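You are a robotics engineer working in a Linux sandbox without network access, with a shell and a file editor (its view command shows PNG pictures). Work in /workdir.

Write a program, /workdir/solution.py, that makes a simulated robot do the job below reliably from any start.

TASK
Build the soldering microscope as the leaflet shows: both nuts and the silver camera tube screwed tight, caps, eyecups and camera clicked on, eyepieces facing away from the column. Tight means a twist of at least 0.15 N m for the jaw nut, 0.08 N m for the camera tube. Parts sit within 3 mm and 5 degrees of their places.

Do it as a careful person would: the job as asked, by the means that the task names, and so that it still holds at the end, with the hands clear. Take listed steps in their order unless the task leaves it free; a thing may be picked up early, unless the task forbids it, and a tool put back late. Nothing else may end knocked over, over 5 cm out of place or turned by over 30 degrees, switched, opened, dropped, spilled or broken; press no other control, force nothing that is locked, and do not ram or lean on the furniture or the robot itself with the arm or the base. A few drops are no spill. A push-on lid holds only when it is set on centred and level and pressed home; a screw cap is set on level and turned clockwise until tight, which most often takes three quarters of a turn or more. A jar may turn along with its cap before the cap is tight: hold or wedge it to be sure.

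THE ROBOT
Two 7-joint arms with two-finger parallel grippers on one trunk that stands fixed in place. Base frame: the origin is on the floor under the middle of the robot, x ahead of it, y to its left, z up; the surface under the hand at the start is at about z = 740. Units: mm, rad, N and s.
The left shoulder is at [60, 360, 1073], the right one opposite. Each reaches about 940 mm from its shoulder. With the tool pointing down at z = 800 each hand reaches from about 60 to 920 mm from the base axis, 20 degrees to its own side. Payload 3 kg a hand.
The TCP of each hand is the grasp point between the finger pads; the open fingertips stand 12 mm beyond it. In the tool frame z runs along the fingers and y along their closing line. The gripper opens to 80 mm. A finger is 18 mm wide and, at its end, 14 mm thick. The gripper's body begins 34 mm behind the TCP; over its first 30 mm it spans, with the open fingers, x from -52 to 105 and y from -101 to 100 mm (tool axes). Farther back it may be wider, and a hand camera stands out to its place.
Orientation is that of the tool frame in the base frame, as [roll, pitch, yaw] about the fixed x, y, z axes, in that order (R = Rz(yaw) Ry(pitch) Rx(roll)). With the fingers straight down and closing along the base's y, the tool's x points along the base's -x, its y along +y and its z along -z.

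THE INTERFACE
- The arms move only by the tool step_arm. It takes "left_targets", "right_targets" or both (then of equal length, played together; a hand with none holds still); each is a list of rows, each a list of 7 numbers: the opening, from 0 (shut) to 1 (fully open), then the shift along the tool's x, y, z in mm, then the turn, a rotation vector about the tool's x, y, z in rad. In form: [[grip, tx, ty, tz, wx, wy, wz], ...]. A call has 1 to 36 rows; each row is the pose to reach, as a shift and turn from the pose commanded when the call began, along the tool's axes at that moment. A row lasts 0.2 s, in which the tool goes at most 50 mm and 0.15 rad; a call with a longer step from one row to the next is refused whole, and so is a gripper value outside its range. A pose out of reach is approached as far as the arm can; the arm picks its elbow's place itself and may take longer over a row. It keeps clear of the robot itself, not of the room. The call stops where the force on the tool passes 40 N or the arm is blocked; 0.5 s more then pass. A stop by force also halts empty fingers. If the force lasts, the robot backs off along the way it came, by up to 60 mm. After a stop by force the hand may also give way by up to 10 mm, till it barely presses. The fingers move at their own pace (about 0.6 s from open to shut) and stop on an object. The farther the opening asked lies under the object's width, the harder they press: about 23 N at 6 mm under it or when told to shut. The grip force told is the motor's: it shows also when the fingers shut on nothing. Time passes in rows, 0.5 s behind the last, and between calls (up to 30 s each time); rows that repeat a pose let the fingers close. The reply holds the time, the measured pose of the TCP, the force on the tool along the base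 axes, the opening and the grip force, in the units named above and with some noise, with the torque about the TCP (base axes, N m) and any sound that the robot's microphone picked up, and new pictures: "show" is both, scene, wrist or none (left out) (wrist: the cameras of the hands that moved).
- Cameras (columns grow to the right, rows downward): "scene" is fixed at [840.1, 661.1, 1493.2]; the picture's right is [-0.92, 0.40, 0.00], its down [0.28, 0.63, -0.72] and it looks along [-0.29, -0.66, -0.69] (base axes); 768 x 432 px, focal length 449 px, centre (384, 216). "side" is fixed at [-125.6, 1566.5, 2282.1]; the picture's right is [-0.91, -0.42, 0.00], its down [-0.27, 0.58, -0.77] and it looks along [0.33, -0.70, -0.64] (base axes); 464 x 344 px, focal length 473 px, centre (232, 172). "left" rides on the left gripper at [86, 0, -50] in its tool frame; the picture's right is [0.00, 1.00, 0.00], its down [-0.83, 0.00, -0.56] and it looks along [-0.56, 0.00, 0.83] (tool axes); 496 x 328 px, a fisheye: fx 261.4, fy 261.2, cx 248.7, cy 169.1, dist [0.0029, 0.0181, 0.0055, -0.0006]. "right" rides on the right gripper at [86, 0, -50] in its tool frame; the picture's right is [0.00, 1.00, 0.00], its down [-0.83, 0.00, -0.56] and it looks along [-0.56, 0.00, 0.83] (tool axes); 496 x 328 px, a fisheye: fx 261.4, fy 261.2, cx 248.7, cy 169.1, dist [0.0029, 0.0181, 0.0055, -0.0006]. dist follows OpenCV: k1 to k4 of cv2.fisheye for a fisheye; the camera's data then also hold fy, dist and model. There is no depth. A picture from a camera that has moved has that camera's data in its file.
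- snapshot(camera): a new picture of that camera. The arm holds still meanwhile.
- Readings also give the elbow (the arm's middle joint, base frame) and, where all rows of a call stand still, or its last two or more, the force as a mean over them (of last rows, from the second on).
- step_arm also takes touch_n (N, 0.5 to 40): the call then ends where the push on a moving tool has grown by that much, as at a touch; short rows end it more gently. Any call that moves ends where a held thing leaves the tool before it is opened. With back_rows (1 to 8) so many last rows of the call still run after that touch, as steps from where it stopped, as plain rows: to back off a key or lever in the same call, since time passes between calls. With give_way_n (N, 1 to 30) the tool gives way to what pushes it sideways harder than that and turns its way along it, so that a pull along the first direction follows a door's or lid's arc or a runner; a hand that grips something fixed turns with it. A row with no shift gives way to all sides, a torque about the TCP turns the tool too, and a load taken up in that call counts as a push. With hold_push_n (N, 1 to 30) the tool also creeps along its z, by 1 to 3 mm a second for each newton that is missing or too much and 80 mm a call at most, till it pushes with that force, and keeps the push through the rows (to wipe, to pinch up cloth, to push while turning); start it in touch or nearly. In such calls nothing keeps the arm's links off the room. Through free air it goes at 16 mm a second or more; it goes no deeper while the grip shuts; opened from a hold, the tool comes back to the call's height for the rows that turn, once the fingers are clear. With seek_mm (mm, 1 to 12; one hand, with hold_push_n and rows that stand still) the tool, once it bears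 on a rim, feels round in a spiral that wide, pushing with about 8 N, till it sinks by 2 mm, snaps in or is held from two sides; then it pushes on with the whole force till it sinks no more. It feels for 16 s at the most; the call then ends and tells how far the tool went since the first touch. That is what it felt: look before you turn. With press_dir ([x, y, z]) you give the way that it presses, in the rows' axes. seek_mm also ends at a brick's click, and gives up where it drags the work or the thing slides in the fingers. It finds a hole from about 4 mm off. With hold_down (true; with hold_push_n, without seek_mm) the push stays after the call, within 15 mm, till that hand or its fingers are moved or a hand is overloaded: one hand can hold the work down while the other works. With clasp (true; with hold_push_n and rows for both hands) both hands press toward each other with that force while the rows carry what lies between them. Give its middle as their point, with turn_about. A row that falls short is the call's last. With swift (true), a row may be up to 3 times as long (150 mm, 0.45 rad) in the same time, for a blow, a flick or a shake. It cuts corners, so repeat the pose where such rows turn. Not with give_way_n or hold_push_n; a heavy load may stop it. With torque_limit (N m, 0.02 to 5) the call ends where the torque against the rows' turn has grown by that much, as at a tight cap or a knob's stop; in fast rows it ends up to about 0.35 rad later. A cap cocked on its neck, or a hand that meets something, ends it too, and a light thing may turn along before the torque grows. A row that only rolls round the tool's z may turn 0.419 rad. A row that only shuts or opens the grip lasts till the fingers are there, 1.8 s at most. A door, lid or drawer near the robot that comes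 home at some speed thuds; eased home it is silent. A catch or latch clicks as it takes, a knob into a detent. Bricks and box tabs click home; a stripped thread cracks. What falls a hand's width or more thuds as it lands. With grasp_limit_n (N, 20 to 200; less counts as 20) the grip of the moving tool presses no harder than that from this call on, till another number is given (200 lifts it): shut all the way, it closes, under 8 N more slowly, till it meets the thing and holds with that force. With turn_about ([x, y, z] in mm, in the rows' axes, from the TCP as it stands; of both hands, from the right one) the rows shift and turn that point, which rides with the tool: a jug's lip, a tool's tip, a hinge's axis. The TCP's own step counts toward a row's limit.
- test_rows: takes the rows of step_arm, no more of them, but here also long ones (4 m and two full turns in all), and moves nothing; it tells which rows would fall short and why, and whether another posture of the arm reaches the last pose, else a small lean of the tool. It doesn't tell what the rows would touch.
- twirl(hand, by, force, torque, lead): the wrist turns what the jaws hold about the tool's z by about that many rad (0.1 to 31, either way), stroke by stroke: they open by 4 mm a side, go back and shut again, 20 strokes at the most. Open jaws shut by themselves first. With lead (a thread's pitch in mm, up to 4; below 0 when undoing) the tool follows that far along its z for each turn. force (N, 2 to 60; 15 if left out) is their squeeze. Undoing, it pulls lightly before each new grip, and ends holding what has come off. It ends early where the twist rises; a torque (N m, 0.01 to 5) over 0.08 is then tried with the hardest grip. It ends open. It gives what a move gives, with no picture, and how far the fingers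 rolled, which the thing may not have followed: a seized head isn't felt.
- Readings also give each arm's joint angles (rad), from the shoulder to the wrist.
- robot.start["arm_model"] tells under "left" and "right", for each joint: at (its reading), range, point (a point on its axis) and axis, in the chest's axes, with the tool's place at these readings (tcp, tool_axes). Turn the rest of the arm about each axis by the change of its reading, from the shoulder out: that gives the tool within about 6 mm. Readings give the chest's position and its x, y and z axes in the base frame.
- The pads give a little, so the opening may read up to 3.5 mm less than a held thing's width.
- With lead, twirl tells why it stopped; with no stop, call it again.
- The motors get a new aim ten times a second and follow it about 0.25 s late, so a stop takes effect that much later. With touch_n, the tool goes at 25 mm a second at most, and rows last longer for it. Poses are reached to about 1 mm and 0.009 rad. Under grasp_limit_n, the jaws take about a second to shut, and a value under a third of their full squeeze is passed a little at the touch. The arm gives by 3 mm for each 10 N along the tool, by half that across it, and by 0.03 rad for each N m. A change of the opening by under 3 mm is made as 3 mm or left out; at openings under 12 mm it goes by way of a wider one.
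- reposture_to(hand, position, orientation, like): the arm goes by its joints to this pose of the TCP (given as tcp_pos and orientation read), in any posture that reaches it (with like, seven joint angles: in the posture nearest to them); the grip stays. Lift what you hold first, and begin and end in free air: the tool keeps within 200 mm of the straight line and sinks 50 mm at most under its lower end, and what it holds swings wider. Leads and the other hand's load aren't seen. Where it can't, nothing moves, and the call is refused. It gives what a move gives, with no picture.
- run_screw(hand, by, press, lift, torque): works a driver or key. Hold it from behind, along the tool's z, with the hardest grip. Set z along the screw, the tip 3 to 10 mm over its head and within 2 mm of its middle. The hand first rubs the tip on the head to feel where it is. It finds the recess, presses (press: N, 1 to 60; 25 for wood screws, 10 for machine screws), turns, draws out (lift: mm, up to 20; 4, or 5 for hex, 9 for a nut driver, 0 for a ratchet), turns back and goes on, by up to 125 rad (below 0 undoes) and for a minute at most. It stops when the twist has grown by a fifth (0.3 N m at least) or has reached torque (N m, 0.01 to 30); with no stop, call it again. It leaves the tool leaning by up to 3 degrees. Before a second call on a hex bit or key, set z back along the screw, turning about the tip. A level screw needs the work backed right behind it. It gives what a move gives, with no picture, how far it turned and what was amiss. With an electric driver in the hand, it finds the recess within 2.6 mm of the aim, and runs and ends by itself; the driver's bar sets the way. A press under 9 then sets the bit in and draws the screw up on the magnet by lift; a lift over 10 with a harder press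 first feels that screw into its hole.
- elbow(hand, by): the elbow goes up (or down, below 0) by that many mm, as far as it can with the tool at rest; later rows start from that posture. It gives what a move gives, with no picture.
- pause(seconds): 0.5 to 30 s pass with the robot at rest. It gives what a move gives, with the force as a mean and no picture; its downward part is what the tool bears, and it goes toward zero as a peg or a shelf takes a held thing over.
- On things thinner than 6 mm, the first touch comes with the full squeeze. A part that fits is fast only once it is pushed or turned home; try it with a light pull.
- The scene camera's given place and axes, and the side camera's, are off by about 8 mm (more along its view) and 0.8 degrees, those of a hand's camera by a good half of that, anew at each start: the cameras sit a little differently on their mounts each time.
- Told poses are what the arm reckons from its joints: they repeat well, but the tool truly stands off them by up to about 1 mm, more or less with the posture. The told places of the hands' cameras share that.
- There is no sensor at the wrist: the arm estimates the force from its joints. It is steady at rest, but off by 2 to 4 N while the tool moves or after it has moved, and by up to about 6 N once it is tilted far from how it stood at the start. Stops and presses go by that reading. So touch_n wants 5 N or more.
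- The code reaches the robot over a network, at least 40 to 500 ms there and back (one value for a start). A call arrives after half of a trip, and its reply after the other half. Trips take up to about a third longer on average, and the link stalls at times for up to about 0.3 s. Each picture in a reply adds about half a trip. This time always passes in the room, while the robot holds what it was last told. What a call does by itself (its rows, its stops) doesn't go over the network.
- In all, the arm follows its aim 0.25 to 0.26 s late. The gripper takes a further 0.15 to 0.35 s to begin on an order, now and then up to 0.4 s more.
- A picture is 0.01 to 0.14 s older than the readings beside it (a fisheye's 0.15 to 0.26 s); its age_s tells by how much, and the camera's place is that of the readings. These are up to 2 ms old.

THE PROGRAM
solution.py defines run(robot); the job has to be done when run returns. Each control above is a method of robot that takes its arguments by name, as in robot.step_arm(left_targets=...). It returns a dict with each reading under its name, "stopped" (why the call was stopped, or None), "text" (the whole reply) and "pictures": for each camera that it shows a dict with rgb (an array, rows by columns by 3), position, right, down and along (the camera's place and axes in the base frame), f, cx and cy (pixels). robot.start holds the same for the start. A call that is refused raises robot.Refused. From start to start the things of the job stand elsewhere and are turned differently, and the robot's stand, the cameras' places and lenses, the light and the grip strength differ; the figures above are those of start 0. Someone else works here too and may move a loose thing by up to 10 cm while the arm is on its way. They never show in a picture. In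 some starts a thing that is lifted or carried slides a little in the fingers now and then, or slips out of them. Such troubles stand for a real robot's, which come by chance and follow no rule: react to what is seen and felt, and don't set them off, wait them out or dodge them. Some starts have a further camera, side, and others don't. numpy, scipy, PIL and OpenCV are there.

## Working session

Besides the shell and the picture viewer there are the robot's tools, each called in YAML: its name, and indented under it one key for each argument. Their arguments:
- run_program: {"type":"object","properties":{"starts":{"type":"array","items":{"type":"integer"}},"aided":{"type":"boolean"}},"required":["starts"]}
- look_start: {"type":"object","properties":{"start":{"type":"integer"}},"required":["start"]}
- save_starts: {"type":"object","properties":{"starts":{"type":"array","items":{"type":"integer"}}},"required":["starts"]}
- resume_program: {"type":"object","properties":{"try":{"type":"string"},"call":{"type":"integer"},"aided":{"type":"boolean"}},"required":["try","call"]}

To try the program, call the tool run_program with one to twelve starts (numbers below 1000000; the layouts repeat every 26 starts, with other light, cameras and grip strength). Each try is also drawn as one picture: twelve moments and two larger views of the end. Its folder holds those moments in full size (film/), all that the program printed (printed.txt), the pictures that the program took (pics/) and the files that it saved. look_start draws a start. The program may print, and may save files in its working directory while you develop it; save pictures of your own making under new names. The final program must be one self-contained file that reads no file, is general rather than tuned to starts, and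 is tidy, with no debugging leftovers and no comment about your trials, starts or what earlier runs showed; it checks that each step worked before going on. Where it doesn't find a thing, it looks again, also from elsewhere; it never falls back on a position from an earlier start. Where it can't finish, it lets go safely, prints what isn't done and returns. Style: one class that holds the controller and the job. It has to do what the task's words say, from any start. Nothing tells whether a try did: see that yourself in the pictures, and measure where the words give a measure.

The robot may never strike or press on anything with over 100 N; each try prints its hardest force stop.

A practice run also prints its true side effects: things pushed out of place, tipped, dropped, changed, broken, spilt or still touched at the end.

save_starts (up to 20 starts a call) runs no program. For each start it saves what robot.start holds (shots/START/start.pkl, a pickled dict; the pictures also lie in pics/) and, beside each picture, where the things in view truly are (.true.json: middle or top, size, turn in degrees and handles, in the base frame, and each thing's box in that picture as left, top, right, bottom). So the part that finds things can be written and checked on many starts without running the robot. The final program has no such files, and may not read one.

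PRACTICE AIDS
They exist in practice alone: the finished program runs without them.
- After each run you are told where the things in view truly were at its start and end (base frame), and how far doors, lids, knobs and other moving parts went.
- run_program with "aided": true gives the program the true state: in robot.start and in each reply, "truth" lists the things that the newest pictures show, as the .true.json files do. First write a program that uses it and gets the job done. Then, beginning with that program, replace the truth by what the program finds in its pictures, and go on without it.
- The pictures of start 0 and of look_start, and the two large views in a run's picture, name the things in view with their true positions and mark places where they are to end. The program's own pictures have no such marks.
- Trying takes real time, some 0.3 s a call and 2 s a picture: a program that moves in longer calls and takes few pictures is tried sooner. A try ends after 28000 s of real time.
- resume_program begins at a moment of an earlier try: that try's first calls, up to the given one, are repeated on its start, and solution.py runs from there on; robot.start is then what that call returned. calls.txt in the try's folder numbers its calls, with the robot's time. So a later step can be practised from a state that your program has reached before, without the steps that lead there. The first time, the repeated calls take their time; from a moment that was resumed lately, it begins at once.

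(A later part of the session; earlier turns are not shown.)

```bash
cd /workdir; cat dev/j3_plan.py dev/j4_hands.py
```

```text
    # ------------------------------------------------------------ choosing a grasp

    def stances(self, hand, grip, poses, way, scene):
        """The cheapest of the part's poses for a hand with that grip, which comes and goes by a way."""
        body, fingers = hand_points(opening_for(grip))
        scene_now = join(scene, self.arms[hand].pedestal)
        best = SimpleNamespace(cost=np.inf)
        for T in poses:
            tool = T @ grip.T
            path = np.array([shifted(tool, way * share) for share in (0, 0.07, 0.2, 0.45, 0.7, 1)])
            if tool[2, 2] > 0.3 or not len(arm_postures(self.arms[hand], tool, 0.1)):
                continue
            body_gap = carried_clearance(body, path, scene_now).min()
            finger_gap = carried_clearance(fingers, path[:4], scene_now).min()
            cost = (max(22 - body_gap, 0) ** 2 / 150 + max(5 - finger_gap, 0) ** 2 / 15
                    + 0.75 * angle_between(way, -tool[:3, 2]) ** 2)
            if body_gap < 2.5 or finger_gap < 0.5 or cost > best.cost:
                continue
            low_cost, low = self.posture(hand, tool, scene, pull=0.02)
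            if cost + low_cost < best.cost:
                high_cost, high = self.posture(hand, path[-1], scene, low, 1.0)
                cost += max(low_cost, (low_cost + high_cost) / 2)
                if cost < best.cost:
                    best = SimpleNamespace(cost=cost, hand=hand, grip=grip, T=T, way=way, high=path[-1], q=high)
        return best

    def best_stance(self, options, poses, way, scene):
        """The cheapest hand and grip for a part that stays where it is."""
        return min((self.stances(hand, grip, poses, way, scene) for grip in options for hand in HANDS),
                   key=lambda stance: stance.cost)

    def plan(self, things, goals, way, away=()):
        """The cheapest choice of a thing, a hand and a grip to take it to one of the goal poses, if
        there is one with some other things out of the way."""
        best = SimpleNamespace(cost=MOST_AWKWARD, thing=None)
        for thing in things:
            scene, lift = self.scene(thing, *away), HOVER * UP if thing.lift is None else thing.lift
            for grip in sorted(GRIPS[thing.kind], key=lambda grip: grip.cost + grip.tilt ** 2):
                starts = [thing.T @ pose(yaw=grip.skew) @ turn for turn in symmetries(thing.kind)]
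                for hand in HANDS if grip.cost + 0.4 < best.cost else ():
                    take = self.stances(hand, grip, starts, lift, scene)
                    if grip.cost + take.cost < best.cost:
                        put = self.stances(hand, grip, goals, way, scene)
                        cost = grip.cost + take.cost + put.cost
                        if cost < best.cost:
                            best = SimpleNamespace(cost=cost, thing=thing, take=take, put=put)
        return best if best.thing else None

    def roomy_places(self, thing):
        """The places on the bench where a hand has most room, also once the microscope stands."""
        grid = bench_grid((self.bounds[0] + 45, 760, -400, 400), 15).reshape(-1, 3)
        scene = join(self.scene(thing)[1:], *microscope(self.built["base"].T))
        room = np.minimum(distances(scene, grid + 5 * UP) + 65,
                          distances(scene[tops(scene) > TABLE_Z + 36], grid + 36 * UP)).clip(0, 140)
        room -= 0.1 * abs(grid[:, 0] - 560) + 0.03 * np.linalg.norm(grid - thing.T[:3, 3], axis=1)
        for _ in range(5):
            place = grid[room.argmax()]
            room[np.linalg.norm(grid - place, axis=1) < 70] = -1e3
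            yield place

    def plan_aside(self, thing, away=(), goals=None, way=None):
        """A plan that takes a part to a roomy place, and to one from where it can go on to the goals."""
        entry, scene = KIT[thing.kind], self.scene(thing)[1:]
        is_round = entry.turns == 0 and entry.alike == 1
        for place in () if entry.rack else self.roomy_places(thing):
            rests = []
            for yaw in [0] if is_round else np.arange(0, 2 * PI / max(entry.turns, 1), PI / 4):
                there = SimpleNamespace(kind=thing.kind, T=pose(*place, yaw) @ entry.rest, lift=None)
                if (distances(scene, surface_points(solids_of(there), 15)).min() > 20
                        and (goals is None or self.plan([there], goals, way, [thing]))):
                    rests += [there.T @ turn for turn in symmetries(thing.kind)]
            plan = rests and self.plan([thing], rests, HOVER * UP, away)
            if plan:
                return plan

    def loose(self, kind=None):
        return [thing for thing in self.things
                if thing.kind in GRIPS and thing.support is None and kind in (None, thing.kind)]

    def set_aside(self, thing, goals=None, way=None, keep=()):
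        """Moves a part to a roomy place, or else the neighbour that is in the way of it."""
        def gap(other):
            return distances(solids_of(other), thing.T[:3, 3])

        keep = [thing, *keep]
        neighbours = sorted((other for other in self.loose() if not other.rack and gap(other) < 170
                             and not any(other is kept for kept in keep)), key=gap)
        plan = self.plan_aside(thing, (), goals, way)
        if plan:
            self.pick(plan)
            return self.set_down(plan.put)
        for count, neighbour in enumerate(neighbours, 1):
            away = neighbours[:count]
            if goals and self.plan([thing], goals, way, away) or self.plan_aside(thing, away, goals, way):
                return self.set_aside(neighbour, keep=keep)
        raise RuntimeError(f"no hand can get at the {thing.kind}")

    def cost_by_then(self, thing, step):
        """How awkward a loose part will be to take at its step, if the microscope is near it by then."""
        before = STEPS[:STEPS.index(step)]
        grown = join(*microscope(self.built["base"].T)[:len(before) + 1])
        if thing.rack or distances(grown, thing.T[:3, 3]) > 220:
            return 0.0
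        gone = [other for earlier in before for other in self.loose(earlier.kind)]
        scene, cost = join(self.scene(thing, *gone), grown), np.inf
        for grip, hand in product(GRIPS[thing.kind], HANDS):
            if cost > 3:
                starts = [thing.T @ pose(yaw=grip.skew) @ turn for turn in symmetries(thing.kind)]
                cost = min(cost, grip.cost + self.stances(hand, grip, starts, HOVER * UP, scene).cost)
        return cost

    def make_room(self):
        """Sets aside the parts that will be hard to take once the microscope has grown."""
        for step in STEPS:
            self.account_for_parts()
            for thing in self.loose(step.kind):
                cost = self.cost_by_then(thing, step)
                plan = cost > 3 and self.plan_aside(thing)
                if plan and plan.cost < cost - 1:
                    self.pick(plan)
                    self.set_down(plan.put)

    # ------------------------------------------------------------ close looks

    def with_load(self, view):
        thing = self.held[view.hand]
        if thing is None:
            return view
        return changed_view(view, placed(SHAPES[thing.kind], view.tool @ thing.in_hand))

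    def sight(self, things, views, doubt, axes, start=np.eye(4)):
        """Fits things to the views as one body. Its pose is the move that corrects them."""
        return fit(join(*map(solids_of, things)), start, doubt,
                   [self.with_load(view) for view in views], self.scene(*things), axes)

    def carried_by(self, root):
        """A thing and all that is built on it."""
        return [root, *[t for thing in self.things if thing.support is root for t in self.carried_by(thing)]]

    def move(self, root, T):
        for thing in self.carried_by(root):
            thing.T = rigid(T @ thing.T)

    def locate(self, thing, views, doubt, axes=None, needed=FAINT):
        """Corrects a thing's pose by close views. Tells whether they show it."""
        item = self.sight([thing], views, doubt, thing.T if axes is None else axes)
        if item.support > needed:
            self.move(thing, item.T)
        return item.support > needed

    def body_of(self, thing):
        """The head, which turns in its seat, if the thing is built on it, and else the base."""
        return thing if thing.kind in ("head", "base") else self.body_of(thing.support)

    def near(self, support, mouth):
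        """The things that are fast to a support round a place."""
        return [thing for thing in self.carried_by(self.body_of(support))
                if distances(solids_of(thing), mouth[:3, 3]) < 40]

    def locate_work(self, support, mouth, views):
        """Corrects the pose of all that is fast to a support by how it looks round a place."""
        body = self.body_of(support)
        if body.kind == "head":
            doubt, axes = [1.5, 1.5, 0.8, 0.008, 0.008, 0.05], body.T @ pose(z=80)
        else:
            lean = 0.008 if "column" in self.built else 0.001
            doubt, axes = [1.5, 1.5, 0.8, lean, lean, 0.01], mouth
        item = self.sight(self.near(support, mouth), views, doubt, axes)
        if item.support > FAINT:
            self.move(body, item.T)
        return item.support > FAINT

    def look_round(self, hand, things, mouth):
        """A view from where the tool is, and the two nearby that best fix things round a place."""
        first, scene = self.look(hand), self.obstacles(hand)
        solids, others = join(*map(solids_of, things)), self.scene(*things)
        points, start, q = self.riding_points(hand), self.aim[hand], self.joints(hand)
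        across = unit(start[:3, 1] - mouth[:3, 2] * (start[:3, 1] @ mouth[:3, 2]))
        options = []
        for sideways in (-55, -20, 20, 55):
            for ahead in (-60, -30, 0, 30, 60):
                T = shifted(start, sideways * across + ahead * np.cross(across, mouth[:3, 2]))
                if carried_clearance(points, np.array([T, (T + start) / 2]), scene).min() > 12:
                    view = changed_view(self.with_load(first), join(), T @ inverse(start))
                    options.append((T, information(view, solids, others, mouth)))
        known = np.diag(np.array([2, 2, 1, 0.01, 0.01, 0.01]) ** -2.0)
        known += information(self.with_load(first), solids, others, mouth)
        views, usual = [first], self.posture(hand, start, scene, q, 3.0)[0]
        while options and len(views) < 3:
            best = np.argmin([np.linalg.inv(known + gain)[:2, :2].trace() for _, gain in options])
            T, gain = options.pop(best)
            if self.posture(hand, T, scene, q, 3.0)[0] < usual + 1.5:
                if len(views) > 1 and carried_clearance(points, (T + self.aim[hand])[None] / 2, scene)[0] < 12:
                    self.glide(hand, start)
                views.append(self.look(hand, T))
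                known += gain
                options = [option for option in options if np.linalg.norm(option[0] - T) > 38]
        self.glide(hand, start)
        return views

    def holds(self, hand):
        """Whether the opening fits the part. A rubber cup gives way, so there it tells nothing."""
        thing = self.held[hand]
        return thing.kind == "cup" or -4 < self.now[hand + "_grip_width"] - thing.origin.grip.width < 3

    def gauge(self, hand, views):
        """Corrects how the thing sits in the fingers: as before, or slid a little or far."""
        thing, tool = self.held[hand], views[-1].tool
        if not self.holds(hand):
            raise RuntimeError(f"the {thing.kind} is not held")
        riding = [changed_view(view, self.scene(), tool @ inverse(view.tool)) for view in views]
        best, needed = None, FAINT
        for shift, lean in ((0.2, 0.012), (2.5, 0.06), (6.0, 0.15)):
            item = fit(SHAPES[thing.kind], tool @ thing.in_hand, [shift, 0.4, shift, 0.006, lean, 0.006],
                       riding, join(), tool)
            if item.support > needed:
                best, needed = item, 1.15 * item.support
        if best:
            thing.in_hand = inverse(tool) @ best.T

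    # ------------------------------------------------------------ taking and putting

    def grasp(self, hand, T, grip):
        """Goes down on a part at that pose and shuts the fingers."""
        goal = T @ grip.T
        self.glide(hand, goal, step=5, touch_n=8)
        if np.linalg.norm(self.tool(hand)[:3, 3] - goal[:3, 3]) > 3:
            raise RuntimeError("the fingers met something")
        self.glide(hand, opening=grip.width - SQUEEZE)

    def pick(self, plan):
        thing, stance = plan.thing, plan.take
        hand, turn = stance.hand, inverse(thing.T) @ stance.T
        upright = KIT[thing.kind].turns == 0 and abs(thing.T[2, 2]) > 0.7
        self.reach_for(stance)
        views = []
        for height in (stance.way, 25 * unit(stance.way)):
            views.append(self.look(hand, shifted(thing.T @ turn @ stance.grip.T, height)))
            if not self.locate(thing, views, level_doubt(3, 1e-4 if upright else 0.05, 0.7), pose(*thing.T[:3, 3])):
                self.forget(thing, thing.T[:3, 3])
                raise RuntimeError(f"the {thing.kind} is not where it was")
        stance.T = thing.T @ turn
        self.grasp(hand, stance.T, stance.grip)
        thing.origin, thing.in_hand = stance, inverse(self.tool(hand)) @ stance.T
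        thing.in_hand[1, 3] = 0
        self.held[hand] = thing
        if not self.holds(hand):
            raise RuntimeError(f"the {thing.kind} is not in the fingers")
        self.back_off(hand)
        self.gauge(hand, [self.look(hand)])

    def ease_off(self, hand, way):
        """Draws back till the tool no longer pushes along a way."""
        push = max(-way @ self.now[hand + "_wrist_force"], 0)
        self.glide(hand, shifted(self.aim[hand], -way * GIVE * push), step=3, rest=1)
        self.aim[hand] = self.tool(hand)

    def press(self, hand, way, force, **options):
        """Pushes along a way with a force, and eases off again."""
        self.glide(hand, rest=4, hold_push_n=force, press_dir=(way @ self.aim[hand][:3, :3]).tolist(), **options)
        self.ease_off(hand, way)

    def press_home(self, hand, way):
        """Pushes harder and harder till there is a click. Tells whether there was one."""
        for force in (12, 18, 24, 30):
            if not self.clicked():
                self.press(hand, way, force)
        return self.clicked()

    def clicked(self):
        return any("snap" in sound or "click" in sound for sound in self.sounds)

    def lower(self, hand, T, depth):
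        """Brings the held part straight to a pose, feeling its way over the last so many mm."""
        goal, way = T @ inverse(self.held[hand].in_hand), unit(self.stance[hand].way)
        self.glide(hand, shifted(goal, way * (depth + 3)), step=8, rest=1)
        goal = self.aim[hand] @ inverse(self.tool(hand)) @ goal
        legs = [(depth - 8, 1.5, 7), (8, 5, 9)] if depth > 22 else []
        for height, pace, force in [*legs, (-3, 1.5, 7)]:
            if not self.glide(hand, shifted(goal, way * height), step=pace, touch_n=force):
                break

    def release(self, hand, T):
        """Lets go of the part, which is then at that pose, and draws back."""
        thing, self.held[hand] = self.held[hand], None
        thing.T = T
        self.glide(hand, opening=opening_for(self.stance[hand].grip))
        self.back_off(hand)

    def set_down(self, stance):
        hand, thing = stance.hand, self.held[stance.hand]
        self.reach_for(stance)
        self.gauge(hand, [self.look(hand)])
        self.lower(hand, stance.T, 35)
        self.ease_off(hand, -unit(stance.way))
        thing.lift = thing.lift if stance is thing.origin else None
        self.release(hand, stance.T)

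    def insert(self, hand, step, seat):
        """Lines the held part up with its seat and puts it in. Tells whether it went far enough."""
        thing, support = self.held[hand], self.built[step.support]

        def mouth():
            return support.T @ seat @ pose(z=step.lead)

        def short():
            return (inverse(support.T @ seat) @ self.tool(hand) @ thing.in_hand)[2, 3] - step.thread

        views = self.look_round(hand, self.near(support, mouth()), mouth())
        self.gauge(hand, views)
        self.locate_work(support, mouth(), views)
        self.locate(support, views, [0.5, 0.5, 0.3, 0.004, 0.004, 0.008 if KIT[support.kind].turns else 1e-4], mouth())
        way = mouth()[:3, 2]
        self.stance[hand].way = way * np.linalg.norm(self.stance[hand].way)
        self.gauge(hand, [self.look(hand, mouth() @ pose(z=12) @ inverse(thing.in_hand))])
        self.sounds = []
        self.lower(hand, support.T @ seat @ pose(z=step.thread), step.lead - step.thread)
        if short() > 2.5 + 1.5 * step.click:
            self.press(hand, -way, 8, seek_mm=3)
        else:
            self.ease_off(hand, -way)
        if short() > 3 + 2 * step.click:
            return False
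        thing.fast = step.click and self.press_home(hand, -way)
        return True

    def put(self, plan, step):
        thing, support, hand = plan.thing, self.built[step.support], plan.put.hand
        seat = inverse(support.T) @ plan.put.T
        self.reach_for(plan.put)
        for _ in range(3):
            if self.insert(hand, step, seat):
                break
            self.back_off(hand)
        else:
            raise RuntimeError("it does not go on")
        seat, thing.lift = step.seat @ pose(z=step.thread), plan.put.way
        self.release(hand, support.T @ seat)
        views = self.look_round(hand, [thing], thing.T)
        self.locate_work(support, thing.T, views)
        thing.T = support.T @ seat
        doubt = [1.5, 1.5, 2, 0.015, 0.015, 0.02 if KIT[thing.kind].turns else 1e-4]
        if not self.locate(thing, views, doubt, needed=HINT):
            self.forget(thing, thing.T[:3, 3])
            raise RuntimeError("it has not stayed in its place")
        off = to_twist(inverse(support.T @ seat) @ thing.T)
        self.note("off", step.name, off * [1, 1, 1, 57, 57, 57])
        if not thing.fast and (np.linalg.norm(off[:3]) > 3 + 1.5 * step.click or np.linalg.norm(off[3:]) > 5 * DEG):
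            raise RuntimeError("it does not sit right")
        thing.support = support
        self.built[step.name] = thing
```

```bash
cd /workdir; cat dev/j5_screw.py dev/j6_job.py dev/log.py dev/aid.py dev/r1.py
```

```text
    # ------------------------------------------------------------ screwing, pressing and straightening

    def offset(self, step):
        """The shift and turn by which a built part is off its seat."""
        return to_twist(inverse(self.built[step.support].T @ step.seat) @ self.built[step.name].T)

    def come_over(self, step, options, turns, height):
        """Takes a hand over a built part with one of these grips, and looks where the part is now.

        Returns the stance and the part's pose, as it is to be held, on its support.
        """
        thing, support = self.built[step.name], self.built[step.support]
        seats = [support.T @ step.seat @ pose(z=height) @ turn for turn in turns]
        stance = self.best_stance(options, seats, 55 * seats[0][:3, 2], self.scene(thing))
        if stance.cost > MOST_AWKWARD:
            raise RuntimeError(f"no hand can get at the {step.name}")
        seat = inverse(support.T) @ stance.T
        self.reach_for(stance)
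        self.locate_work(support, thing.T, self.look_round(stance.hand, self.near(support, thing.T), thing.T))
        return stance, seat

    def free_turns(self, hand, T, grip, scene, most):
        """The angles, at most so far apart, between which a hand can turn a part about its z."""
        body, fingers = hand_points(opening_for(grip))
        ends = []
        for sign in (-1, 1):
            angle, q = 0.0, self.joints(hand)
            usual = self.posture(hand, T @ grip.T, scene, q, 1.0)[0]
            while abs(angle) < most:
                tool = T @ pose(yaw=angle + 0.1 * sign) @ grip.T
                cost, q = self.posture(hand, tool, scene, q, 1.0)
                if (cost > usual + 1 or carried_clearance(body, tool[None], scene)[0] < 8
                        or carried_clearance(fingers, tool[None], scene)[0] < 0.5):
                    break
                angle += 0.1 * sign
            ends.append(angle)
        if ends[1] - ends[0] <= most:
            return ends
        middle = np.clip(0, ends[0] + most / 2, ends[1] - most / 2)
        return middle - most / 2, middle + most / 2

    def stroke(self, step, hand, grip, T, start, angle, **options):
        """Grips a part at that pose, turns it clockwise and lets go. Tells whether it turned freely."""
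        self.glide(hand, T @ pose(yaw=start) @ grip.T)
        self.glide(hand, opening=grip.width - SQUEEZE)
        if self.now[hand + "_grip_width"] < grip.width - 4:
            self.forget(self.built.pop(step.name), T[:3, 3])
            raise RuntimeError("it has come off its stud")
        free = self.glide(hand, T @ pose(yaw=start - angle) @ grip.T, **options)
        twist = self.now[hand + "_ft_torque"][2]
        self.glide(hand, opening=opening_for(grip))
        self.note("stroke", round(angle, 1), free, round(twist - self.now[hand + "_ft_torque"][2], 2))
        return free

    def screw(self, step):
        """Turns a part down its thread stroke by stroke, till it takes its torque twice running.

        The last strokes are short, and on the tube the pads then lie across the way in which the
        head, which is loose in the objective, drags it along. The arm springs back from a stop,
        so a plain stroke comes last.
        """
        thing, support = self.built[step.name], self.built[step.support]
        height = np.clip(self.offset(step)[2], 0, step.thread)
        height = step.thread if height > step.thread - 1.5 else height
        turns = [pose(), pose(yaw=PI)] if step.kind == "tube" else symmetries(step.kind)
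        stance, seat = self.come_over(step, GRIPS[step.kind], turns, height)
        hand, grip, T = stance.hand, stance.grip, support.T @ seat
        self.glide(hand, T @ pose(z=20) @ grip.T)
        self.glide(hand, T @ grip.T, step=5, touch_n=8)
        low, high = self.free_turns(hand, T, grip, self.scene(thing), 2.8)
        if high - low < 0.3:
            raise RuntimeError("there is no room to turn it")
        self.note("screw", hand, grip.tilt / DEG, round(low, 1), round(high, 1), height)
        left, stops = 2 * PI * height, 0
        while stops < 3 and left > -12:
            angle = min(max(left - 1.5, 0.4), high - low)
            limit = {"torque_limit": step.torque + (0.06 if left > -6 else 0.03)} if left < 1.9 and stops < 2 else {}
            T = support.T @ seat @ pose(z=max(left, 0) / (2 * PI) - height)
            free = self.stroke(step, hand, grip, T, np.clip(angle / 2, low + angle, high), angle, **limit)
            stops = 0 if free and stops < 2 else stops + 1
            left -= angle
        self.note("SCREWED", step.name, stops, round(left, 1))
        thing.T, thing.fast = support.T @ step.seat, stops == 3
        self.glide(hand, opening=grip.width + 4 * JAW_PLAY if step.kind == "tube" else None)
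        self.back_off(hand)
        if step.kind == "tube":
            self.locate_head(hand)
        if not thing.fast:
            self.locate(thing, self.look_round(hand, [thing], thing.T), [1, 1, 3, 0.01, 0.01, 1e-4])
            raise RuntimeError("it does not get tight")

    def push_home(self, step):
        """Presses a part with the fingertips till it clicks."""
        thing, support = self.built[step.name], self.built[step.support]
        stance, seat = self.come_over(step, PUSHES[step.kind], symmetries(step.kind), 0)
        hand, T = stance.hand, support.T @ seat
        self.glide(hand, T @ pose(z=9) @ stance.grip.T, step=15)
        self.sounds = []
        self.glide(hand, T @ pose(z=-3) @ stance.grip.T, step=1.5, touch_n=7)
        thing.fast = self.press_home(hand, -T[:3, 2])
        self.back_off(hand)
        if not thing.fast:
            thing.support = None
            del self.built[step.name]
            raise RuntimeError("it does not click")

    def head_error(self):
        return wrap(heading(self.built["base"].T) - heading(self.built["head"].T))

    def locate_head(self, hand):
        """Finds how far the head has been turned."""
        head = self.built["head"]
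        group, top = self.carried_by(head), head.T @ pose(-20, 0, 100)
        views = self.look_round(hand, group, top)
        turns = [head.T @ pose(yaw=yaw) @ inverse(head.T) for yaw in np.arange(-96, 37, 12) * DEG]
        item = max((self.sight(group, views, [1, 1, 0.6, 0.008, 0.008, 0.1], head.T, turn) for turn in turns),
                   key=lambda item: item.support)
        if item.support < HINT:
            raise RuntimeError("the head is not seen")
        self.move(head, item.T)

    def head_handles(self):
        """The kind and pose of the outermost round thing on each eye tube."""
        for name, tube in zip(("first", "second"), EYE_TUBES):
            outer = self.built.get(name + " cup") or self.built.get(name + " eyepiece")
            yield (outer.kind, outer.T) if outer else ("eyepiece", self.built["head"].T @ tube @ pose(z=-41))

    def straighten_head(self):
        """Turns the head till the eyepieces face away from the column."""
        head = self.built["head"]
        for _ in range(5):
            self.note("head error", round(self.head_error() / DEG, 1))
            if abs(self.head_error()) < 2 * DEG:
                return
            angle = np.clip(self.head_error(), -0.7, 0.7)
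            turn, best = head.T @ pose(yaw=angle) @ inverse(head.T), SimpleNamespace(cost=MOST_AWKWARD)
            scene, rest = self.scene(), self.scene(*self.carried_by(head))
            for kind, T in self.head_handles():
                for hand, grip, spin in product(HANDS, GRIPS[kind], symmetries(kind)[::2]):
                    stance = self.stances(hand, grip, [T @ spin], 45 * T[:3, 2], scene)
                    if stance.cost < best.cost:
                        after = self.stances(hand, grip, [turn @ T @ spin], 45 * turn[:3, :3] @ T[:3, 2], rest)
                        stance.cost = max(stance.cost, after.cost)
                        best = min(best, stance, key=lambda stance: stance.cost)
            if best.cost == MOST_AWKWARD:
                raise RuntimeError("no hand can get at the head")
            hand, hold = best.hand, inverse(head.T) @ best.T
            self.reach_for(best)
            self.locate_work(head, best.T, self.look_round(hand, self.carried_by(head), best.T))
            self.glide(hand, head.T @ hold @ pose(z=25) @ best.grip.T)
            self.grasp(hand, head.T @ hold, best.grip)
            angle = np.clip(self.head_error(), -0.7, 0.7)
            for share in np.linspace(0, 1, 2 + int(abs(angle) / 0.15))[1:]:
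                self.glide(hand, head.T @ pose(yaw=share * angle) @ hold @ best.grip.T, step=4)
            self.move(head, head.T @ pose(yaw=angle) @ inverse(head.T))
            best.way = 45 * (head.T @ hold)[:3, 2]
            best.high = shifted(self.aim[hand], best.way)
            self.glide(hand, opening=opening_for(best.grip))
            self.back_off(hand)
            self.locate_head(hand)
        raise RuntimeError("the head does not stay straight")

    # ------------------------------------------------------------ the job

    def recover(self):
        """Brings the hands into free air, and puts back what they hold."""
        for hand in HANDS:
            thing, stance = self.held[hand], self.stance[hand]
            if thing and (not self.holds(hand) or "left the tool" in self.now["text"]):
                self.held[hand] = None
                self.forget(thing, self.tool(hand)[:3, 3])
            if stance:
                if not self.held[hand] and self.opening[hand] < opening_for(stance.grip):
                    self.glide(hand, opening=opening_for(stance.grip))
                self.back_off(hand)
            if self.held[hand]:
                self.set_down(thing.origin)

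    def persist(self, action, *arguments):
        """Tries an action again and again, each time from a safe state."""
        for tries_left in range(5, -1, -1):
            try:
                self.recover()
                return action(*arguments)
            except RuntimeError as trouble:
                self.note("TROUBLE", trouble)
                if not tries_left:
                    raise

    def prepare(self, step):
        """A plan for a step. Till there is one, the part or its neighbours are set aside."""
        for _ in range(5):
            self.account_for_parts()
            goal = self.built[step.support].T @ step.seat
            goals, axis = [goal @ turn for turn in symmetries(step.kind)], goal[:3, 2]
            things = self.loose(step.kind)
            things = [thing for thing in things if thing.lift is not None] or things
            for hover in (50, 27):
                plan = self.plan(things, goals, axis * (step.lead + hover))
                if plan:
                    return plan
            self.set_aside(things[0], goals, axis * (step.lead + hover))
        raise RuntimeError(f"no hand can bring the {step.name} to its place")

    def do(self, step):
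        if step.name not in self.built:
            if step.kind in ("holder", "column", "arm", "head"):
                self.make_room()
            plan = self.prepare(step)
            self.pick(plan)
            self.put(plan, step)
        thing = self.built[step.name]
        if step.thread and not thing.fast:
            self.screw(step)
        if step.click and not thing.fast:
            self.push_home(step)
        if step is STEPS[-1]:
            self.locate_head(next(hand for hand in HANDS if self.stance[hand]))
        if step.kind == "tube" or step is STEPS[-1]:
            self.straighten_head()

    def build(self):
        done = 0
        try:
            self.persist(self.survey)
            for step in STEPS:
                self.persist(self.do, step)
                done += 1
        except RuntimeError as trouble:
            print(f"Stopped, as {trouble}. Not done: {', '.join(step.name for step in STEPS[done:])}.")
        self.persist(self.rest)

    def rest(self):
        for hand in HANDS:
            self.park(hand)


def run(robot):
    MicroscopeBuilder(robot).build()

# ---- practice only: logging and checkpoints
import traceback,sys
REC=[]; TR=[]; NC=[0]; VERB=[False]; MB=MicroscopeBuilder; BRIEF=[]
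def _t(line): open('trace.txt','a').write(line+'\n')
def _note(self,*a):
    line=' '.join(str(x) for x in a); _t('* '+line)
    if a[0] in('TROUBLE','ASIDE','SEARCH','SCREWED') or VERB[0]: BRIEF.append(f'#{NC[0]} '+line)
MB.note=_note
_call=MB.call
def _c(self,control,**o):
    try: r=_call(self,control,**o)
    finally: NC[0]+=1
    if 'truth' in r and r['pictures']: TR.append((NC[0],r['truth'],[(t.kind,t.T.copy(),next((h for h in HANDS if self.held[h] is t),None),getattr(t,'in_hand',None)) for t in self.things],{h:self.tool(h) for h in HANDS}))
    h=o.get('hand') or ('left' if 'left_targets' in o else 'right')
    if control!='snapshot':
        t=r['text']; extra=' | '.join(l for l in t.split('\n') if not l.startswith(('left_','right_','left joints','right joints','clock','chest','Picture','picture')) and l.strip())
        _t(f"  #{NC[0]} {control[:5]} {h[0]} {[k for k in o if k not in('hand','left_targets','right_targets','position','orientation','like')]} p={np.array(r[h+'_tcp_pos'])} F={np.array(r[h+'_wrist_force'])} Tz={r[h+'_ft_torque'][2]} w={r[h+'_grip_width']} g={r[h+'_finger_force']} t={r['clock']} {extra.replace('; the commanded pose now lies on the row'+chr(39)+'s line, as far along as the tool got','').replace('the force on the tool changed by as much as was asked','touch')[:400]}")
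        if 'heard' in extra and 'snap' not in extra: BRIEF.append(f'#{NC[0]} '+extra[extra.index('heard'):][:30])
    return r
MB.call=_c
_look=MB.look
def _l(self,hand,goal=None):
    v=_look(self,hand,goal); v.n=NC[0]; v.key=float(v.image[::37,::41].sum()); return v
MB.look=_l
_fit=fit
def fit(shape,T,doubt,views,scene,axes=None):
    it=_fit(shape,T,doubt,views,scene,axes); f=sys._getframe(1); loc=f.f_locals
    while f.f_code.co_name in('sight','<genexpr>','locate'): f=f.f_back
    who=f.f_code.co_name
    if who!='candidates':
        kind=[k for k in SHAPES if SHAPES[k] is shape]; kind=kind[0] if kind else '+'.join(t.kind for t in loc.get('things',[]))
        REC.append(dict(who=who,kind=kind,shape=shape,T0=T,T=it.T,doubt=doubt,axes=axes,scene=scene,support=it.support,call=NC[0],views=[{k:x for k,x in vars(v).items() if k not in('image','layers')} for v in views]))
        _t(f"  [{len(REC)-1}] {who} {kind} sup {it.support:.2f} seen {it.seen:.0f} move {it.move*[1,1,1,57,57,57]} err {it.error[:3]}")
    return it
def _wrap(name,before=None,after=None):
    old=getattr(MB,name)
    def new(self,*a,**k):
        if before: before(self,*a,**k)
        r=old(self,*a,**k)
        return after(self,r,*a,**k) if after else r
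    setattr(MB,name,new)
def _cands(self,r,kind,*a):
    r=list(r); _t(f'  cand {kind} '+' '.join(f'{i.T[0,3]:.0f},{i.T[1,3]:.0f}:{i.support:.2f}/{i.rival:.2f}' for i in r)); return r
_wrap('candidates',after=_cands)
_wrap('pick',lambda b,p:b.note('pick',p.thing.kind,p.thing.T[:3,3],p.take.hand,round(p.take.grip.tilt/DEG),p.take.grip.T[:3,3],p.take.grip.skew,round(p.take.cost,1),round(p.put.cost,1)))
_wrap('set_down',lambda b,s:b.note('ASIDE',b.held[s.hand].kind,s.T[:2,3].round()))
_wrap('look_about',lambda b,p:b.note('SEARCH',[k for k in KIT if b.missing(k)],p[:2].round()))
_wrap('push_home',lambda b,s:b.note('TROUBLE push_home',s.name) or BRIEF.append(f'#{NC[0]} push_home {s.name}'))
_wrap('persist',lambda b,f,*a:save(b,a[0].name if a else f.__name__))
def _short(self,r,hand,step,seat):
    self.note('inserted',r,to_twist(inverse(self.built[step.support].T@seat)@self.tool(hand)@self.held[hand].in_hand)*[1,1,1,57,57,57],self.sounds)
    if not r: BRIEF.append(f'#{NC[0]} not in: {step.name}')
    return r
_wrap('insert',after=_short)
_gauge=MB.gauge
def _g(self,hand,views):
    t=self.held[hand]; a=t.in_hand.copy(); _gauge(self,hand,views); d=to_twist(t.in_hand@inverse(a))
    if np.linalg.norm(d[:3])>1 or np.linalg.norm(d[3:])>0.03: BRIEF.append(f'#{NC[0]} slid {t.kind} {(d*[1,1,1,57,57,57]).round(0).astype(int)[[0,2,4]]}')
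MB.gauge=_g
def save(b,name):
    pickle.dump(({k:v for k,v in vars(b).items() if k not in('robot',)}|{'now':{k:v for k,v in b.now.items() if k not in('pictures','truth')}},NC[0]),open(f'ck_{name.replace(" ","_")}.pkl','wb')); _t(f"== before {name} call {NC[0]} clock {b.now['clock']} cpu {time.process_time():.0f}")
def load(robot,path):
    b=MB.__new__(MB); d,NC[0]=pickle.load(open(path,'rb')); vars(b).update(d); b.robot=robot; b.now=d.get('now',{})|dict(robot.start); b.sounds=[]
    if 'stance' not in d:
        b.stance=dict.fromkeys(HANDS); b.hints={k:[] for k in KIT}; b.chance=np.random.default_rng(0)
        for t in b.things: t.T=rigid(t.T); t.support=None; t.lift=None; t.fast=False
        for st in STEPS:
            if st.name in b.built: b.built[st.name].support=b.built[st.support]; b.built[st.name].fast=True
    return b
def finish(b):
    save(b,'end'); pickle.dump(REC,open('rec.pkl','wb')); pickle.dump(TR,open('truth.pkl','wb')); open('brief.txt','w').write('; '.join(BRIEF)); print('; '.join(BRIEF)[-500:]); print('calls',NC[0],'clock',b.now['clock'],'cpu',round(time.process_time()))
def guarded(b,f):
    try: f()
    except Exception: traceback.print_exc(file=sys.stdout)
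    finish(b)
def run(robot):
    b=MB(robot); guarded(b,b.build)
def resume(robot,run,name,last=None):
    import glob
    b=load(robot,glob.glob(f'/workdir/runs/{run}_*')[0]+f'/ck_{name.replace(" ","_")}.pkl'); names=[s.name for s in STEPS]
    def go():
        for st in STEPS[names.index(name) if name in names else 0:names.index(last)+1 if last else None]: b.persist(b.do,st)
    guarded(b,go)

# ---- practice only
import pickle,json,time,os
np.set_printoptions(precision=2,suppress=True,linewidth=170)
def truth_things(things):
    out=[]
    for t in things:
        x,y,z=t['centre']; a=t['yaw']*DEG; T=pose(x,y,740,a); n=t['name']
        m={'microscope base':[('base',pose(yaw=PI/2))],'board holder':[('holder',pose())],'phone circuit board':[('board',pose(z=12)),('tray',pose())],
           'holder jaw':[('jaw',pose(4.4,yaw=PI))],'square column':[('column',pose(z=5)),('block',pose())],'height sleeve':[('sleeve',pose())],
           'focus arm':[('arm',pose(yaw=PI/2)@pose(61.5))],'ring light':[('ring',pose())],'objective lens':[('lens',pose())],
           'microscope head':[('head',pose(yaw=PI/2)@pose(11.3,0,4)),('stand',pose(yaw=PI/2)@pose(11.3))],'eyepiece':[('eyepiece',pose())],'jaw nut':[('nut',pose())],'column cap':[('cap',pose())]}.get(n,[])
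        out+=[SimpleNamespace(kind=k,T=T@o) for k,o in m]
    return out
def run(robot):
    b=load(robot,'/workdir/runs/028_start10/ck_sleeve.pkl'); h='left'; arm=b.arms[h]
    def go(q,tag):
        q=np.array(q); T=arm_links(arm,q)[2][0]
        try:
            r=b.call('reposture_to',hand=h,position=T[:3,3].tolist(),orientation=Rotation.from_matrix(T[:3,:3]).as_euler('xyz').tolist(),like=q.tolist()); print(tag,'ok',T[:3,3].round(),T[:3,2].round(1),r['stopped'],r['clock']); return True
        except RuntimeError as e: print(tag,'REFUSED',T[:3,3].round(),T[:3,2].round(1)); return False
    a=b.joints(h); c=np.array([0.62,0.67,-0.09,1.38,-1.71,0.44,-1.19]); up=np.array([0,-.3,0,0,0,0,0]); print(a)
    for s in (1,.8,.6,.4,.3,.2,.1):
        if go(a+s*(c-a),f'share {s}'): go(a,'  back'); break
    go(a+up,'up')
    for s in (1,.8,.6,.4,.3,.2,.1):
        if go(a+up+s*(c-a),f'up share {s}'): go(a+up,'  back'); break
    for s in np.linspace(0,1,11)[1:]: go(a+up+s*(c-a),f'steps {s:.1f}')
    go(c,'down')
```

```bash
cd /workdir; cat dev/c5_parts.py dev/c8_plan.py dev/c4_hand.py
```

```text
# ---------------------------------------------------------------- the kit

SIDES = (-1, 1)
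EYE_TUBES = [pose(-47.5, 31 * side, 116, pitch=-35 * DEG) for side in SIDES]
FLIPPED = pose(roll=PI)

SHAPES = {
    "base": join(
        solid("cream", (240, 170), 0, 17), solid("cream", (230, 160), 17, 20, drawn=False),
        solid("cream", (44.2, 44.2), 20, 70, pose(85), (21.3, 21.3)),
        *[solid("metal", 2.8, 20, 27.7, pose(-25, 68 * side)) for side in SIDES]),
    "holder": join(
        solid("blue", (153.7, 51.7), 0, 11.9), solid("blue", (63.5, 22), 11.9, 17.8),
        *[join(solid("blue", (28, 34.7), 11.9, 19.8, pose(45.75 * side)),
               solid("blue", (38.6, 3.6), 11.9, 21.5, pose(40.45 * side, 19.15)),
               solid("blue", (38.6, 3.6), 11.9, 21.5, pose(40.45 * side, -19.15)),
               solid("metal", 3.0, 19.8, 35.5, pose(47 * side)),
               solid("black", 3.2, 11.9, 12, pose(68 * side))) for side in SIDES]),
    "board": join(solid("green", (61.8, 33.9), 0, 1.7), solid("metal", (24, 34), 1.7, 4.1)),
    "tray": join(
        solid("cyan", (61.4, 59.6), 0, 3),
        *[solid("cyan", (5.3, 53.3), 3, 11.9, pose(19 * side)) for side in SIDES]),
    "jaw": join(
        solid("metal", (23.7, 33.9), 0, 10, pose(-0.2)),
        solid("metal", (10.8, 33.9), -0.5, 0, pose(15.85, 0, 6.6, pitch=39 * DEG)),
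        solid("black", 3.3, 10, 10.1)),
    "nut": join(solid("black", 7.0, 0, 4, drawn=False), solid("black", 11.8, 4, 14, bore=3.1)),
    "column": solid("metal", (20, 20), 0, 200),
    "block": solid("foam", (64, 64), 0, 35, bore=(24.5, 24.5)),
    "sleeve": solid("black", 18.1, 0, 70, bore=14.4),
    "arm": join(
        solid("cream", (40.2, 40.2), 0, 58, bore=(22, 22)),
        solid("cream", (35.5, 35.7), 0.5, 43.5, pose(-37.85)),
        solid("cream", (25, 31.8), 0, 14.6, pose(-68.1)),
        solid("cream", 35.1, 0, 15.9, pose(-110), 27.1),
        *[solid("black", 13.6, 22, 36, pose(-39, 0, 28, roll=side * PI / 2)) for side in SIDES]),
    "cap": solid("black", (27.6, 27.6), 0, 16),
    "ring": join(solid("white", 26.1, 0, 26.2, bore=21.2), solid("white", 29.55, 26.2, 37, bore=21.2)),
    "lens": join(
        solid("black", 20.1, 0, 18.2), solid("black", 25.8, 18.2, 29, bore=16.15),
        solid("red", 25.85, 21.3, 24.4, bore=25.0)),
    "head": join(
        solid("black", 15.5, 0, 22, drawn=False), solid("cream", 27.8, 22, 66.5),
        solid("black", 28.65, 36.4, 52.3), solid("cream", (64, 49.8), 64.4, 96.1, pose(5.1)),
        solid("metal", 8.9, 96.1, 96.5, pose(19.1)), solid("metal", 5.5, 96.5, 103, pose(19.1), drawn=False),
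        *[join(solid("black", 14.8, -21.8, 0, tube, 12.3), solid("cream", 17.05, -49, -21.8, tube))
          for tube in EYE_TUBES]),
    "stand": solid("foam", 42.0, 0, 24, bore=18.0),
    "tube": join(
        solid("metal", 13.4, 0, 34.1), solid("black", 9.25, -0.2, 0),
        solid("black", 8.8, 34.1, 34.3), solid("black", 4.3, 40.7, 40.9),
        *[solid("black", 8.45 - 0.68 * k, 34.3 + k, 35.3 + k, drawn=False) for k in range(6)]),
    "camera": join(
        solid("black", 14.2, 0, 8.2, drawn=False), solid("red", 21.85, 8.2, 35.2),
        solid("red", 19.9, 35.2, 37.3), solid("black", 15.9, 37.3, 37.5)),
    "eyepiece": join(
        solid("metal", 11.2, 0, 19.2), solid("black", 14.55, 19.2, 40),
        solid("black", 11.85, 40, 46.8), solid("glass", 8.8, 46.8, 47)),
    "cup": join(solid("black", 16.0, 0, 13.6, bore=12.6), solid("black", 17.95, 13.6, 16.6, bore=15.4)),
    "leaflet": join(solid("white", (2, 420), 0, 297, pose(1, pitch=29 * DEG)),
                    solid("unknown", (300, 400), 0, 12, pose(160), drawn=False)),
}


def part(count, turns, rest=np.eye(4), rack=None, alike=1):
    """How many there are, in how many turns it is the same (0 if round), how it lies ready on the
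    bench and on what, and in how many turns it might be mistaken for itself."""
    return SimpleNamespace(count=count, turns=turns, rest=rest, rack=rack, alike=alike)


KIT = {
    "base": part(1, 1, alike=2), "leaflet": part(1, 1, alike=2), "holder": part(1, 2),
    "arm": part(1, 1), "head": part(1, 1, pose(z=4), "stand"), "column": part(1, 4, pose(z=5), "block"),
    "board": part(1, 2, pose(z=12), "tray", 4), "ring": part(1, 0), "lens": part(1, 0),
    "camera": part(1, 0), "sleeve": part(1, 0), "eyepiece": part(2, 0), "cup": part(2, 0),
    "cap": part(1, 4), "nut": part(2, 0), "jaw": part(2, 1, alike=4),
    "tube": part(1, 0, pose(-17, 0, 13.4, pitch=PI / 2), alike=2),
}


def ready_shape(kind):
    """A part as it lies ready on the bench, with its rack."""
    entry = KIT[kind]
    return join(placed(SHAPES[kind], entry.rest), *([SHAPES[entry.rack]] if entry.rack else []))


def solids_of(thing):
    return placed(SHAPES[thing.kind], thing.T)


def symmetries(kind):
    count = KIT[kind].turns or 24
    return [pose(yaw=2 * PI * k / count) for k in range(count)]


def grips(width, z, floor, x=0.0, yaw=0.0, tilts=(0, 15, -15, 30, -30, 45, 60), cost=0.0):
    """Ways to hold a part of that width at (x, z), the fingertips staying above a floor.

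    The tool leans about its closing line by each tilt; above 0 that raises the camera.
    """
    found = []
    for tilt in np.array(tilts) * DEG:
        height = max(z, floor + 12 * np.cos(tilt) + 9.3 * abs(np.sin(tilt)))
        T = pose(x, 0, height, yaw) @ TOOL_DOWN @ pose(pitch=tilt)
        found.append(SimpleNamespace(T=T, width=width, tilt=tilt, cost=cost, skew=0.0))
    return found


def both_ways(*place, yaw=0.0, **options):
    return grips(*place, yaw=yaw, **options) + grips(*place, yaw=yaw + PI, **options)


def or_askew(square):
    """A light part may also be taken askew: the pads then turn it square."""
    return square + [SimpleNamespace(**vars(grip) | {"cost": 2.0, "skew": skew})
                     for grip in square for skew in (-0.2, 0.2)]


GRIPS = {
    "holder": (both_ways(51.7, 0, 1.5, 22) + both_ways(41.9, 0, 13, 31, cost=0.3)
               + both_ways(51.7, 0, 1.5, 46, cost=0.6)),
    "board": grips(33.9, 0, -4.2),
    "jaw": or_askew(both_ways(33.9, 0, 2.8)),
    "nut": grips(23.6, 0, 1.8),
    "column": grips(20, 183, 0),
    "sleeve": grips(36.2, 58, 0, tilts=(0, 30, 45, 70, 80, 90)),
    "arm": both_ways(40.2, 53, 0) + both_ways(31.8, 0, 1.5, -66, cost=0.5),
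    "cap": or_askew(grips(27.6, 0, 1.8)),
    "ring": grips(59.1, 0, 27.3),
    "lens": grips(51.7, 0, 19.8),
    "head": both_ways(50, 85, 0, 8),
    "tube": (grips(26.8, 27, 0, tilts=(0, 15, -15, 30, -30))
             + grips(26.8, 21, 0, 3.5, tilts=(45, 60, 75, 90, 105, 120))
             + grips(26.8, 21, 0, -3.5, tilts=(-45, -60, -75, -90))),
    "camera": grips(43.7, 27, 0),
    "eyepiece": grips(29.1, 34, 0),
    "cup": grips(35.9, 0, 3.0) + grips(35.9, 20, 0, tilts=(52,)),
}

# Ways to set the fingertips on top of a part.
PUSHES = {kind: grips(width, 0, top, tilts=(0, 15, -15, 30, 52))
          for kind, width, top in (("cap", -8, 16), ("camera", 2, 37.5), ("cup", 12, 16.6))}


def step(name, support, seat, lead, thread=0.0, torque=0.0, click=False):
    """A part goes to a seat on its support along its own z. It meets the support lead mm before
    the seat. Over the last mm of thread it is screwed, till it takes that torque."""
    return SimpleNamespace(name=name, kind=name.split()[-1], support=support, seat=seat, lead=lead,
                           thread=thread, torque=torque, click=click)


STEPS = [
    step("holder", "base", pose(-25, 0, 20, PI / 2), 8),
    step("board", "holder", pose(z=17.8), 4),
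    step("first jaw", "holder", pose(-47, 0, 19.8), 15.7),
    step("second jaw", "holder", pose(47, 0, 19.8, PI), 15.7),
    step("first nut", "holder", pose(-47, 0, 29.8), 5.7, thread=5.7, torque=0.15),
    step("second nut", "holder", pose(47, 0, 29.8), 5.7, thread=5.7, torque=0.15),
    step("column", "base", pose(85, 0, 20), 50),
    step("sleeve", "column", pose(z=50), 150),
    step("arm", "column", pose(z=120), 80),
    step("cap", "column", pose(z=188), 12, click=True),
    step("ring", "arm", pose(-110, 0, -10.3), 26.2),
    step("lens", "ring", pose(z=18.8), 18.2),
    step("head", "lens", pose(z=7), 22),
    step("tube", "head", pose(19.1, 0, 96.1), 7, thread=3.0, torque=0.08),
    step("camera", "tube", pose(z=34.1), 7, click=True),
    step("first eyepiece", "head", EYE_TUBES[0] @ pose(z=-19.2), 19.2),
    step("second eyepiece", "head", EYE_TUBES[1] @ pose(z=-19.2), 19.2),
    step("first cup", "first eyepiece", pose(z=40), 6.8, click=True),
    step("second cup", "second eyepiece", pose(z=40), 6.8, click=True),
]


def microscope(base):
    """The solids of the base at this pose and of each step's part on it."""
    poses = {"base": base}
    for entry in STEPS:
        poses[entry.name] = poses[entry.support] @ entry.seat
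    return [placed(SHAPES[name.split()[-1]], T) for name, T in poses.items()]


# ---------------------------------------------------------------- the room

FULLY_OPEN = 80.0
UP = np.array([0.0, 0.0, 1.0])
BENCH = solid("bench", (3000, 3000), TABLE_Z - 100, TABLE_Z, drawn=False)


def keep_out(x0, x1, y0, y1, height):
    return solid("unknown", (x1 - x0, y1 - y0), 0, height, pose((x0 + x1) / 2, (y0 + y1) / 2), drawn=False)


def layer(height):
    """The space over the bench up to a height."""
    return placed(keep_out(200, 1700, -1500, 1500, height), pose(z=TABLE_Z))


UNSEEN_ROOM = join(BENCH, layer(245), placed(keep_out(-1500, 1500, -640, -540, 1300), pose(z=TABLE_Z)))

# The walls and the other work on the bench, from the bench's near right corner.
SURROUNDINGS = join(keep_out(-1000, 2000, -110, -5, 1300), keep_out(705, 800, -100, 2000, 1300),
                    keep_out(330, 700, 1085, 2000, 400), keep_out(0, 330, 1095, 2000, 30))


# ---------------------------------------------------------------- postures

def posture_costs(arm, Q):
    """How awkward postures are: near a joint's stop, stretched, or with the elbow out or down."""
    points, axes, _ = arm_links(arm, Q)
    room = np.minimum(Q - arm.limits[:, 0], arm.limits[:, 1] - Q)
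    return (12 * (np.maximum(0.45 - room, 0) ** 2).sum(1) + 6 * np.maximum(1.15 - Q[:, 3], 0) ** 2
            + 2 * axes[:, 3, 2] ** 2 + 0.05 * (Q[:, [2, 4]] ** 2).sum(1)
            + 3 * (points[:, 3, 2] < points[:, 4, 2] - 150))


def link_clearance(arm, Q, scene):
    """The least gap between the links and the scene or the arm's own pedestal, and the tool poses."""
    centres, tools = arm_balls(arm, Q)
    gaps = (distances(scene, centres) - BALL_RADII).min(1)
    own = (distances(arm.pedestal, centres[:, 5:]) - BALL_RADII[5:]).min(1)
    return np.minimum(gaps, own + 15), tools


def carried_clearance(points, tools, scene):
    """The least gap between the scene and points that ride with the tool, for each tool pose."""
    return distances(scene, points @ tools[:, :3, :3].transpose(0, 2, 1) + tools[:, None, :3, 3]).min(1)


def straight_legs(arm, start, end):
    """Postures that split a joint move so that the tool keeps near a straight line on each leg."""
    share = np.linspace(0, 1, 9)[:, None]
    path = arm_links(arm, start + share * (end - start))[2][:, :3, 3]
    bulge = np.linalg.norm(path - path[0] - share * (path[-1] - path[0]), axis=1).max()
    if bulge < 130 and path[:, 2].min() > min(path[0, 2], path[-1, 2]) - 30:
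        return [end]
    middle = (start + end) / 2
    return straight_legs(arm, start, middle) + straight_legs(arm, middle, end)


def shortest_way(lengths):
    """The nodes from the first to the second of a graph (0 is no link), or none."""
    before = csgraph.dijkstra(lengths, indices=1, return_predecessors=True)[1]
    way = [0] if before[0] >= 0 else []
    while way and way[-1] != 1:
        way.append(int(before[way[-1]]))
    return way


def aimed_tool(mount, eye, bearing, slant):
    """The tool pose that has its camera at the eye, looking along a bearing at a slant from below."""
    camera = pose(*eye, bearing) @ pose(pitch=-slant) @ pose(yaw=PI / 2, roll=PI)
    return camera @ inverse(mount)


def opening_for(grip):
    return min(grip.width + 2 * JAW_PLAY, FULLY_OPEN)


def parking_pose(arm):
    return pose(330, 20 + 390 * arm.side, 1300) @ TOOL_DOWN


# Places of a hand camera over the left half of the bench: x, y, bearing and slant in degrees.
OVERVIEW = [(330, 330, 0, 15), (330, 90, 0, 15), (480, 60, -30, 5), (470, 200, -80, 12),
            (660, 90, 15, 28), (640, 330, 0, 28), (640, 260, 85, 15), (430, 290, 45, 18)]

# Bearings and slants in degrees from which the left camera sees the base to be calibrated.
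CALIBRATION = [(-90, 35), (-20, 10), (-20, 48), (60, 35)]

HOVER = 70.0    # How far over a grasp or a seat's mouth the hand looks first.
JAW_PLAY = 5.0    # The gap between each open finger and the part.
SQUEEZE = 8.0    # How far under a part's width the fingers are told to shut.
GIVE = 0.3    # By how many mm the arm gives for each newton.
MOST_AWKWARD = 9.0    # The highest cost of a grasp that is still used.


# ---------------------------------------------------------------- the robot's body

def hand_solids(opening):
    """The fingers and the gripper's body in the tool frame."""
    parts = [solid("unknown", (40, 204), -64, -34)]
    for side in (-1, 1):
        parts += [solid("unknown", (18.5, 14.5), -8, 12, pose(0, side * (opening / 2 + 7.25))),
                  solid("unknown", (20, 19), -21, -8, pose(0, side * (opening / 2 + 12.5))),
                  solid("unknown", (22, 19), -34, -21, pose(0, side * (opening / 2 + 18)))]
    return join(*parts)


def surface_points(solids, spacing):
    points = []
    for s in solids:
        runs = [np.linspace(-1, 1, int(np.ceil(2 * half / spacing)) + 1) for half in s["half"]]
        grid = np.stack(np.meshgrid(*runs), -1).reshape(-1, 3)
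        grid = grid[abs(grid).max(1) > 0.999]
        if s["round"]:
            grid[:, :2] = unit(grid[:, :2]) * abs(grid[:, :2]).max(1, keepdims=True)
        points.append(apply(s["T"], grid * s["half"]))
    return np.vstack(points)


WRIST_POINTS = np.vstack([
    surface_points(join(solid("unknown", (62, 204), -105, -64), solid("unknown", 50, -150, -105),
                        solid("unknown", (45, 12), -100, -72, pose(50))), 22),
    surface_points(join(solid("unknown", (33, 36), -82, -45, pose(-36)),
                        solid("unknown", (40, 30), -86, -47, pose(89))), 12)])


def hand_points(opening):
    """Points all over the gripper and its camera, the body's first and the fingers' second."""
    solids = hand_solids(opening)
    return np.vstack([WRIST_POINTS, surface_points(solids[:1], 12)]), surface_points(solids[1:], 9)


BALL_RADII = np.array([85, 80, 80, 75, 70, 55, 55, 65, 60, 75])


def arm_balls(arm, q):
    """The centres of balls that cover the links, from the upper arm down, and the tool poses."""
    points, axes, tools = arm_links(arm, q)
    shoulder, elbow, wrist = points[:, 0], points[:, 3], points[:, 4]
    fore, flange = wrist - elbow, tools[:, :3, 3] - 160 * tools[:, :3, 2]
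    centres = [(shoulder + elbow) / 2, elbow - 40 * axes[:, 3], elbow + 40 * axes[:, 3],
               elbow + 0.3 * fore, elbow + 0.6 * fore, wrist - 70 * axes[:, 5],
               wrist + 70 * axes[:, 5], wrist, flange - 70 * tools[:, :3, 2], flange]
    return np.stack(centres, 1), tools
```

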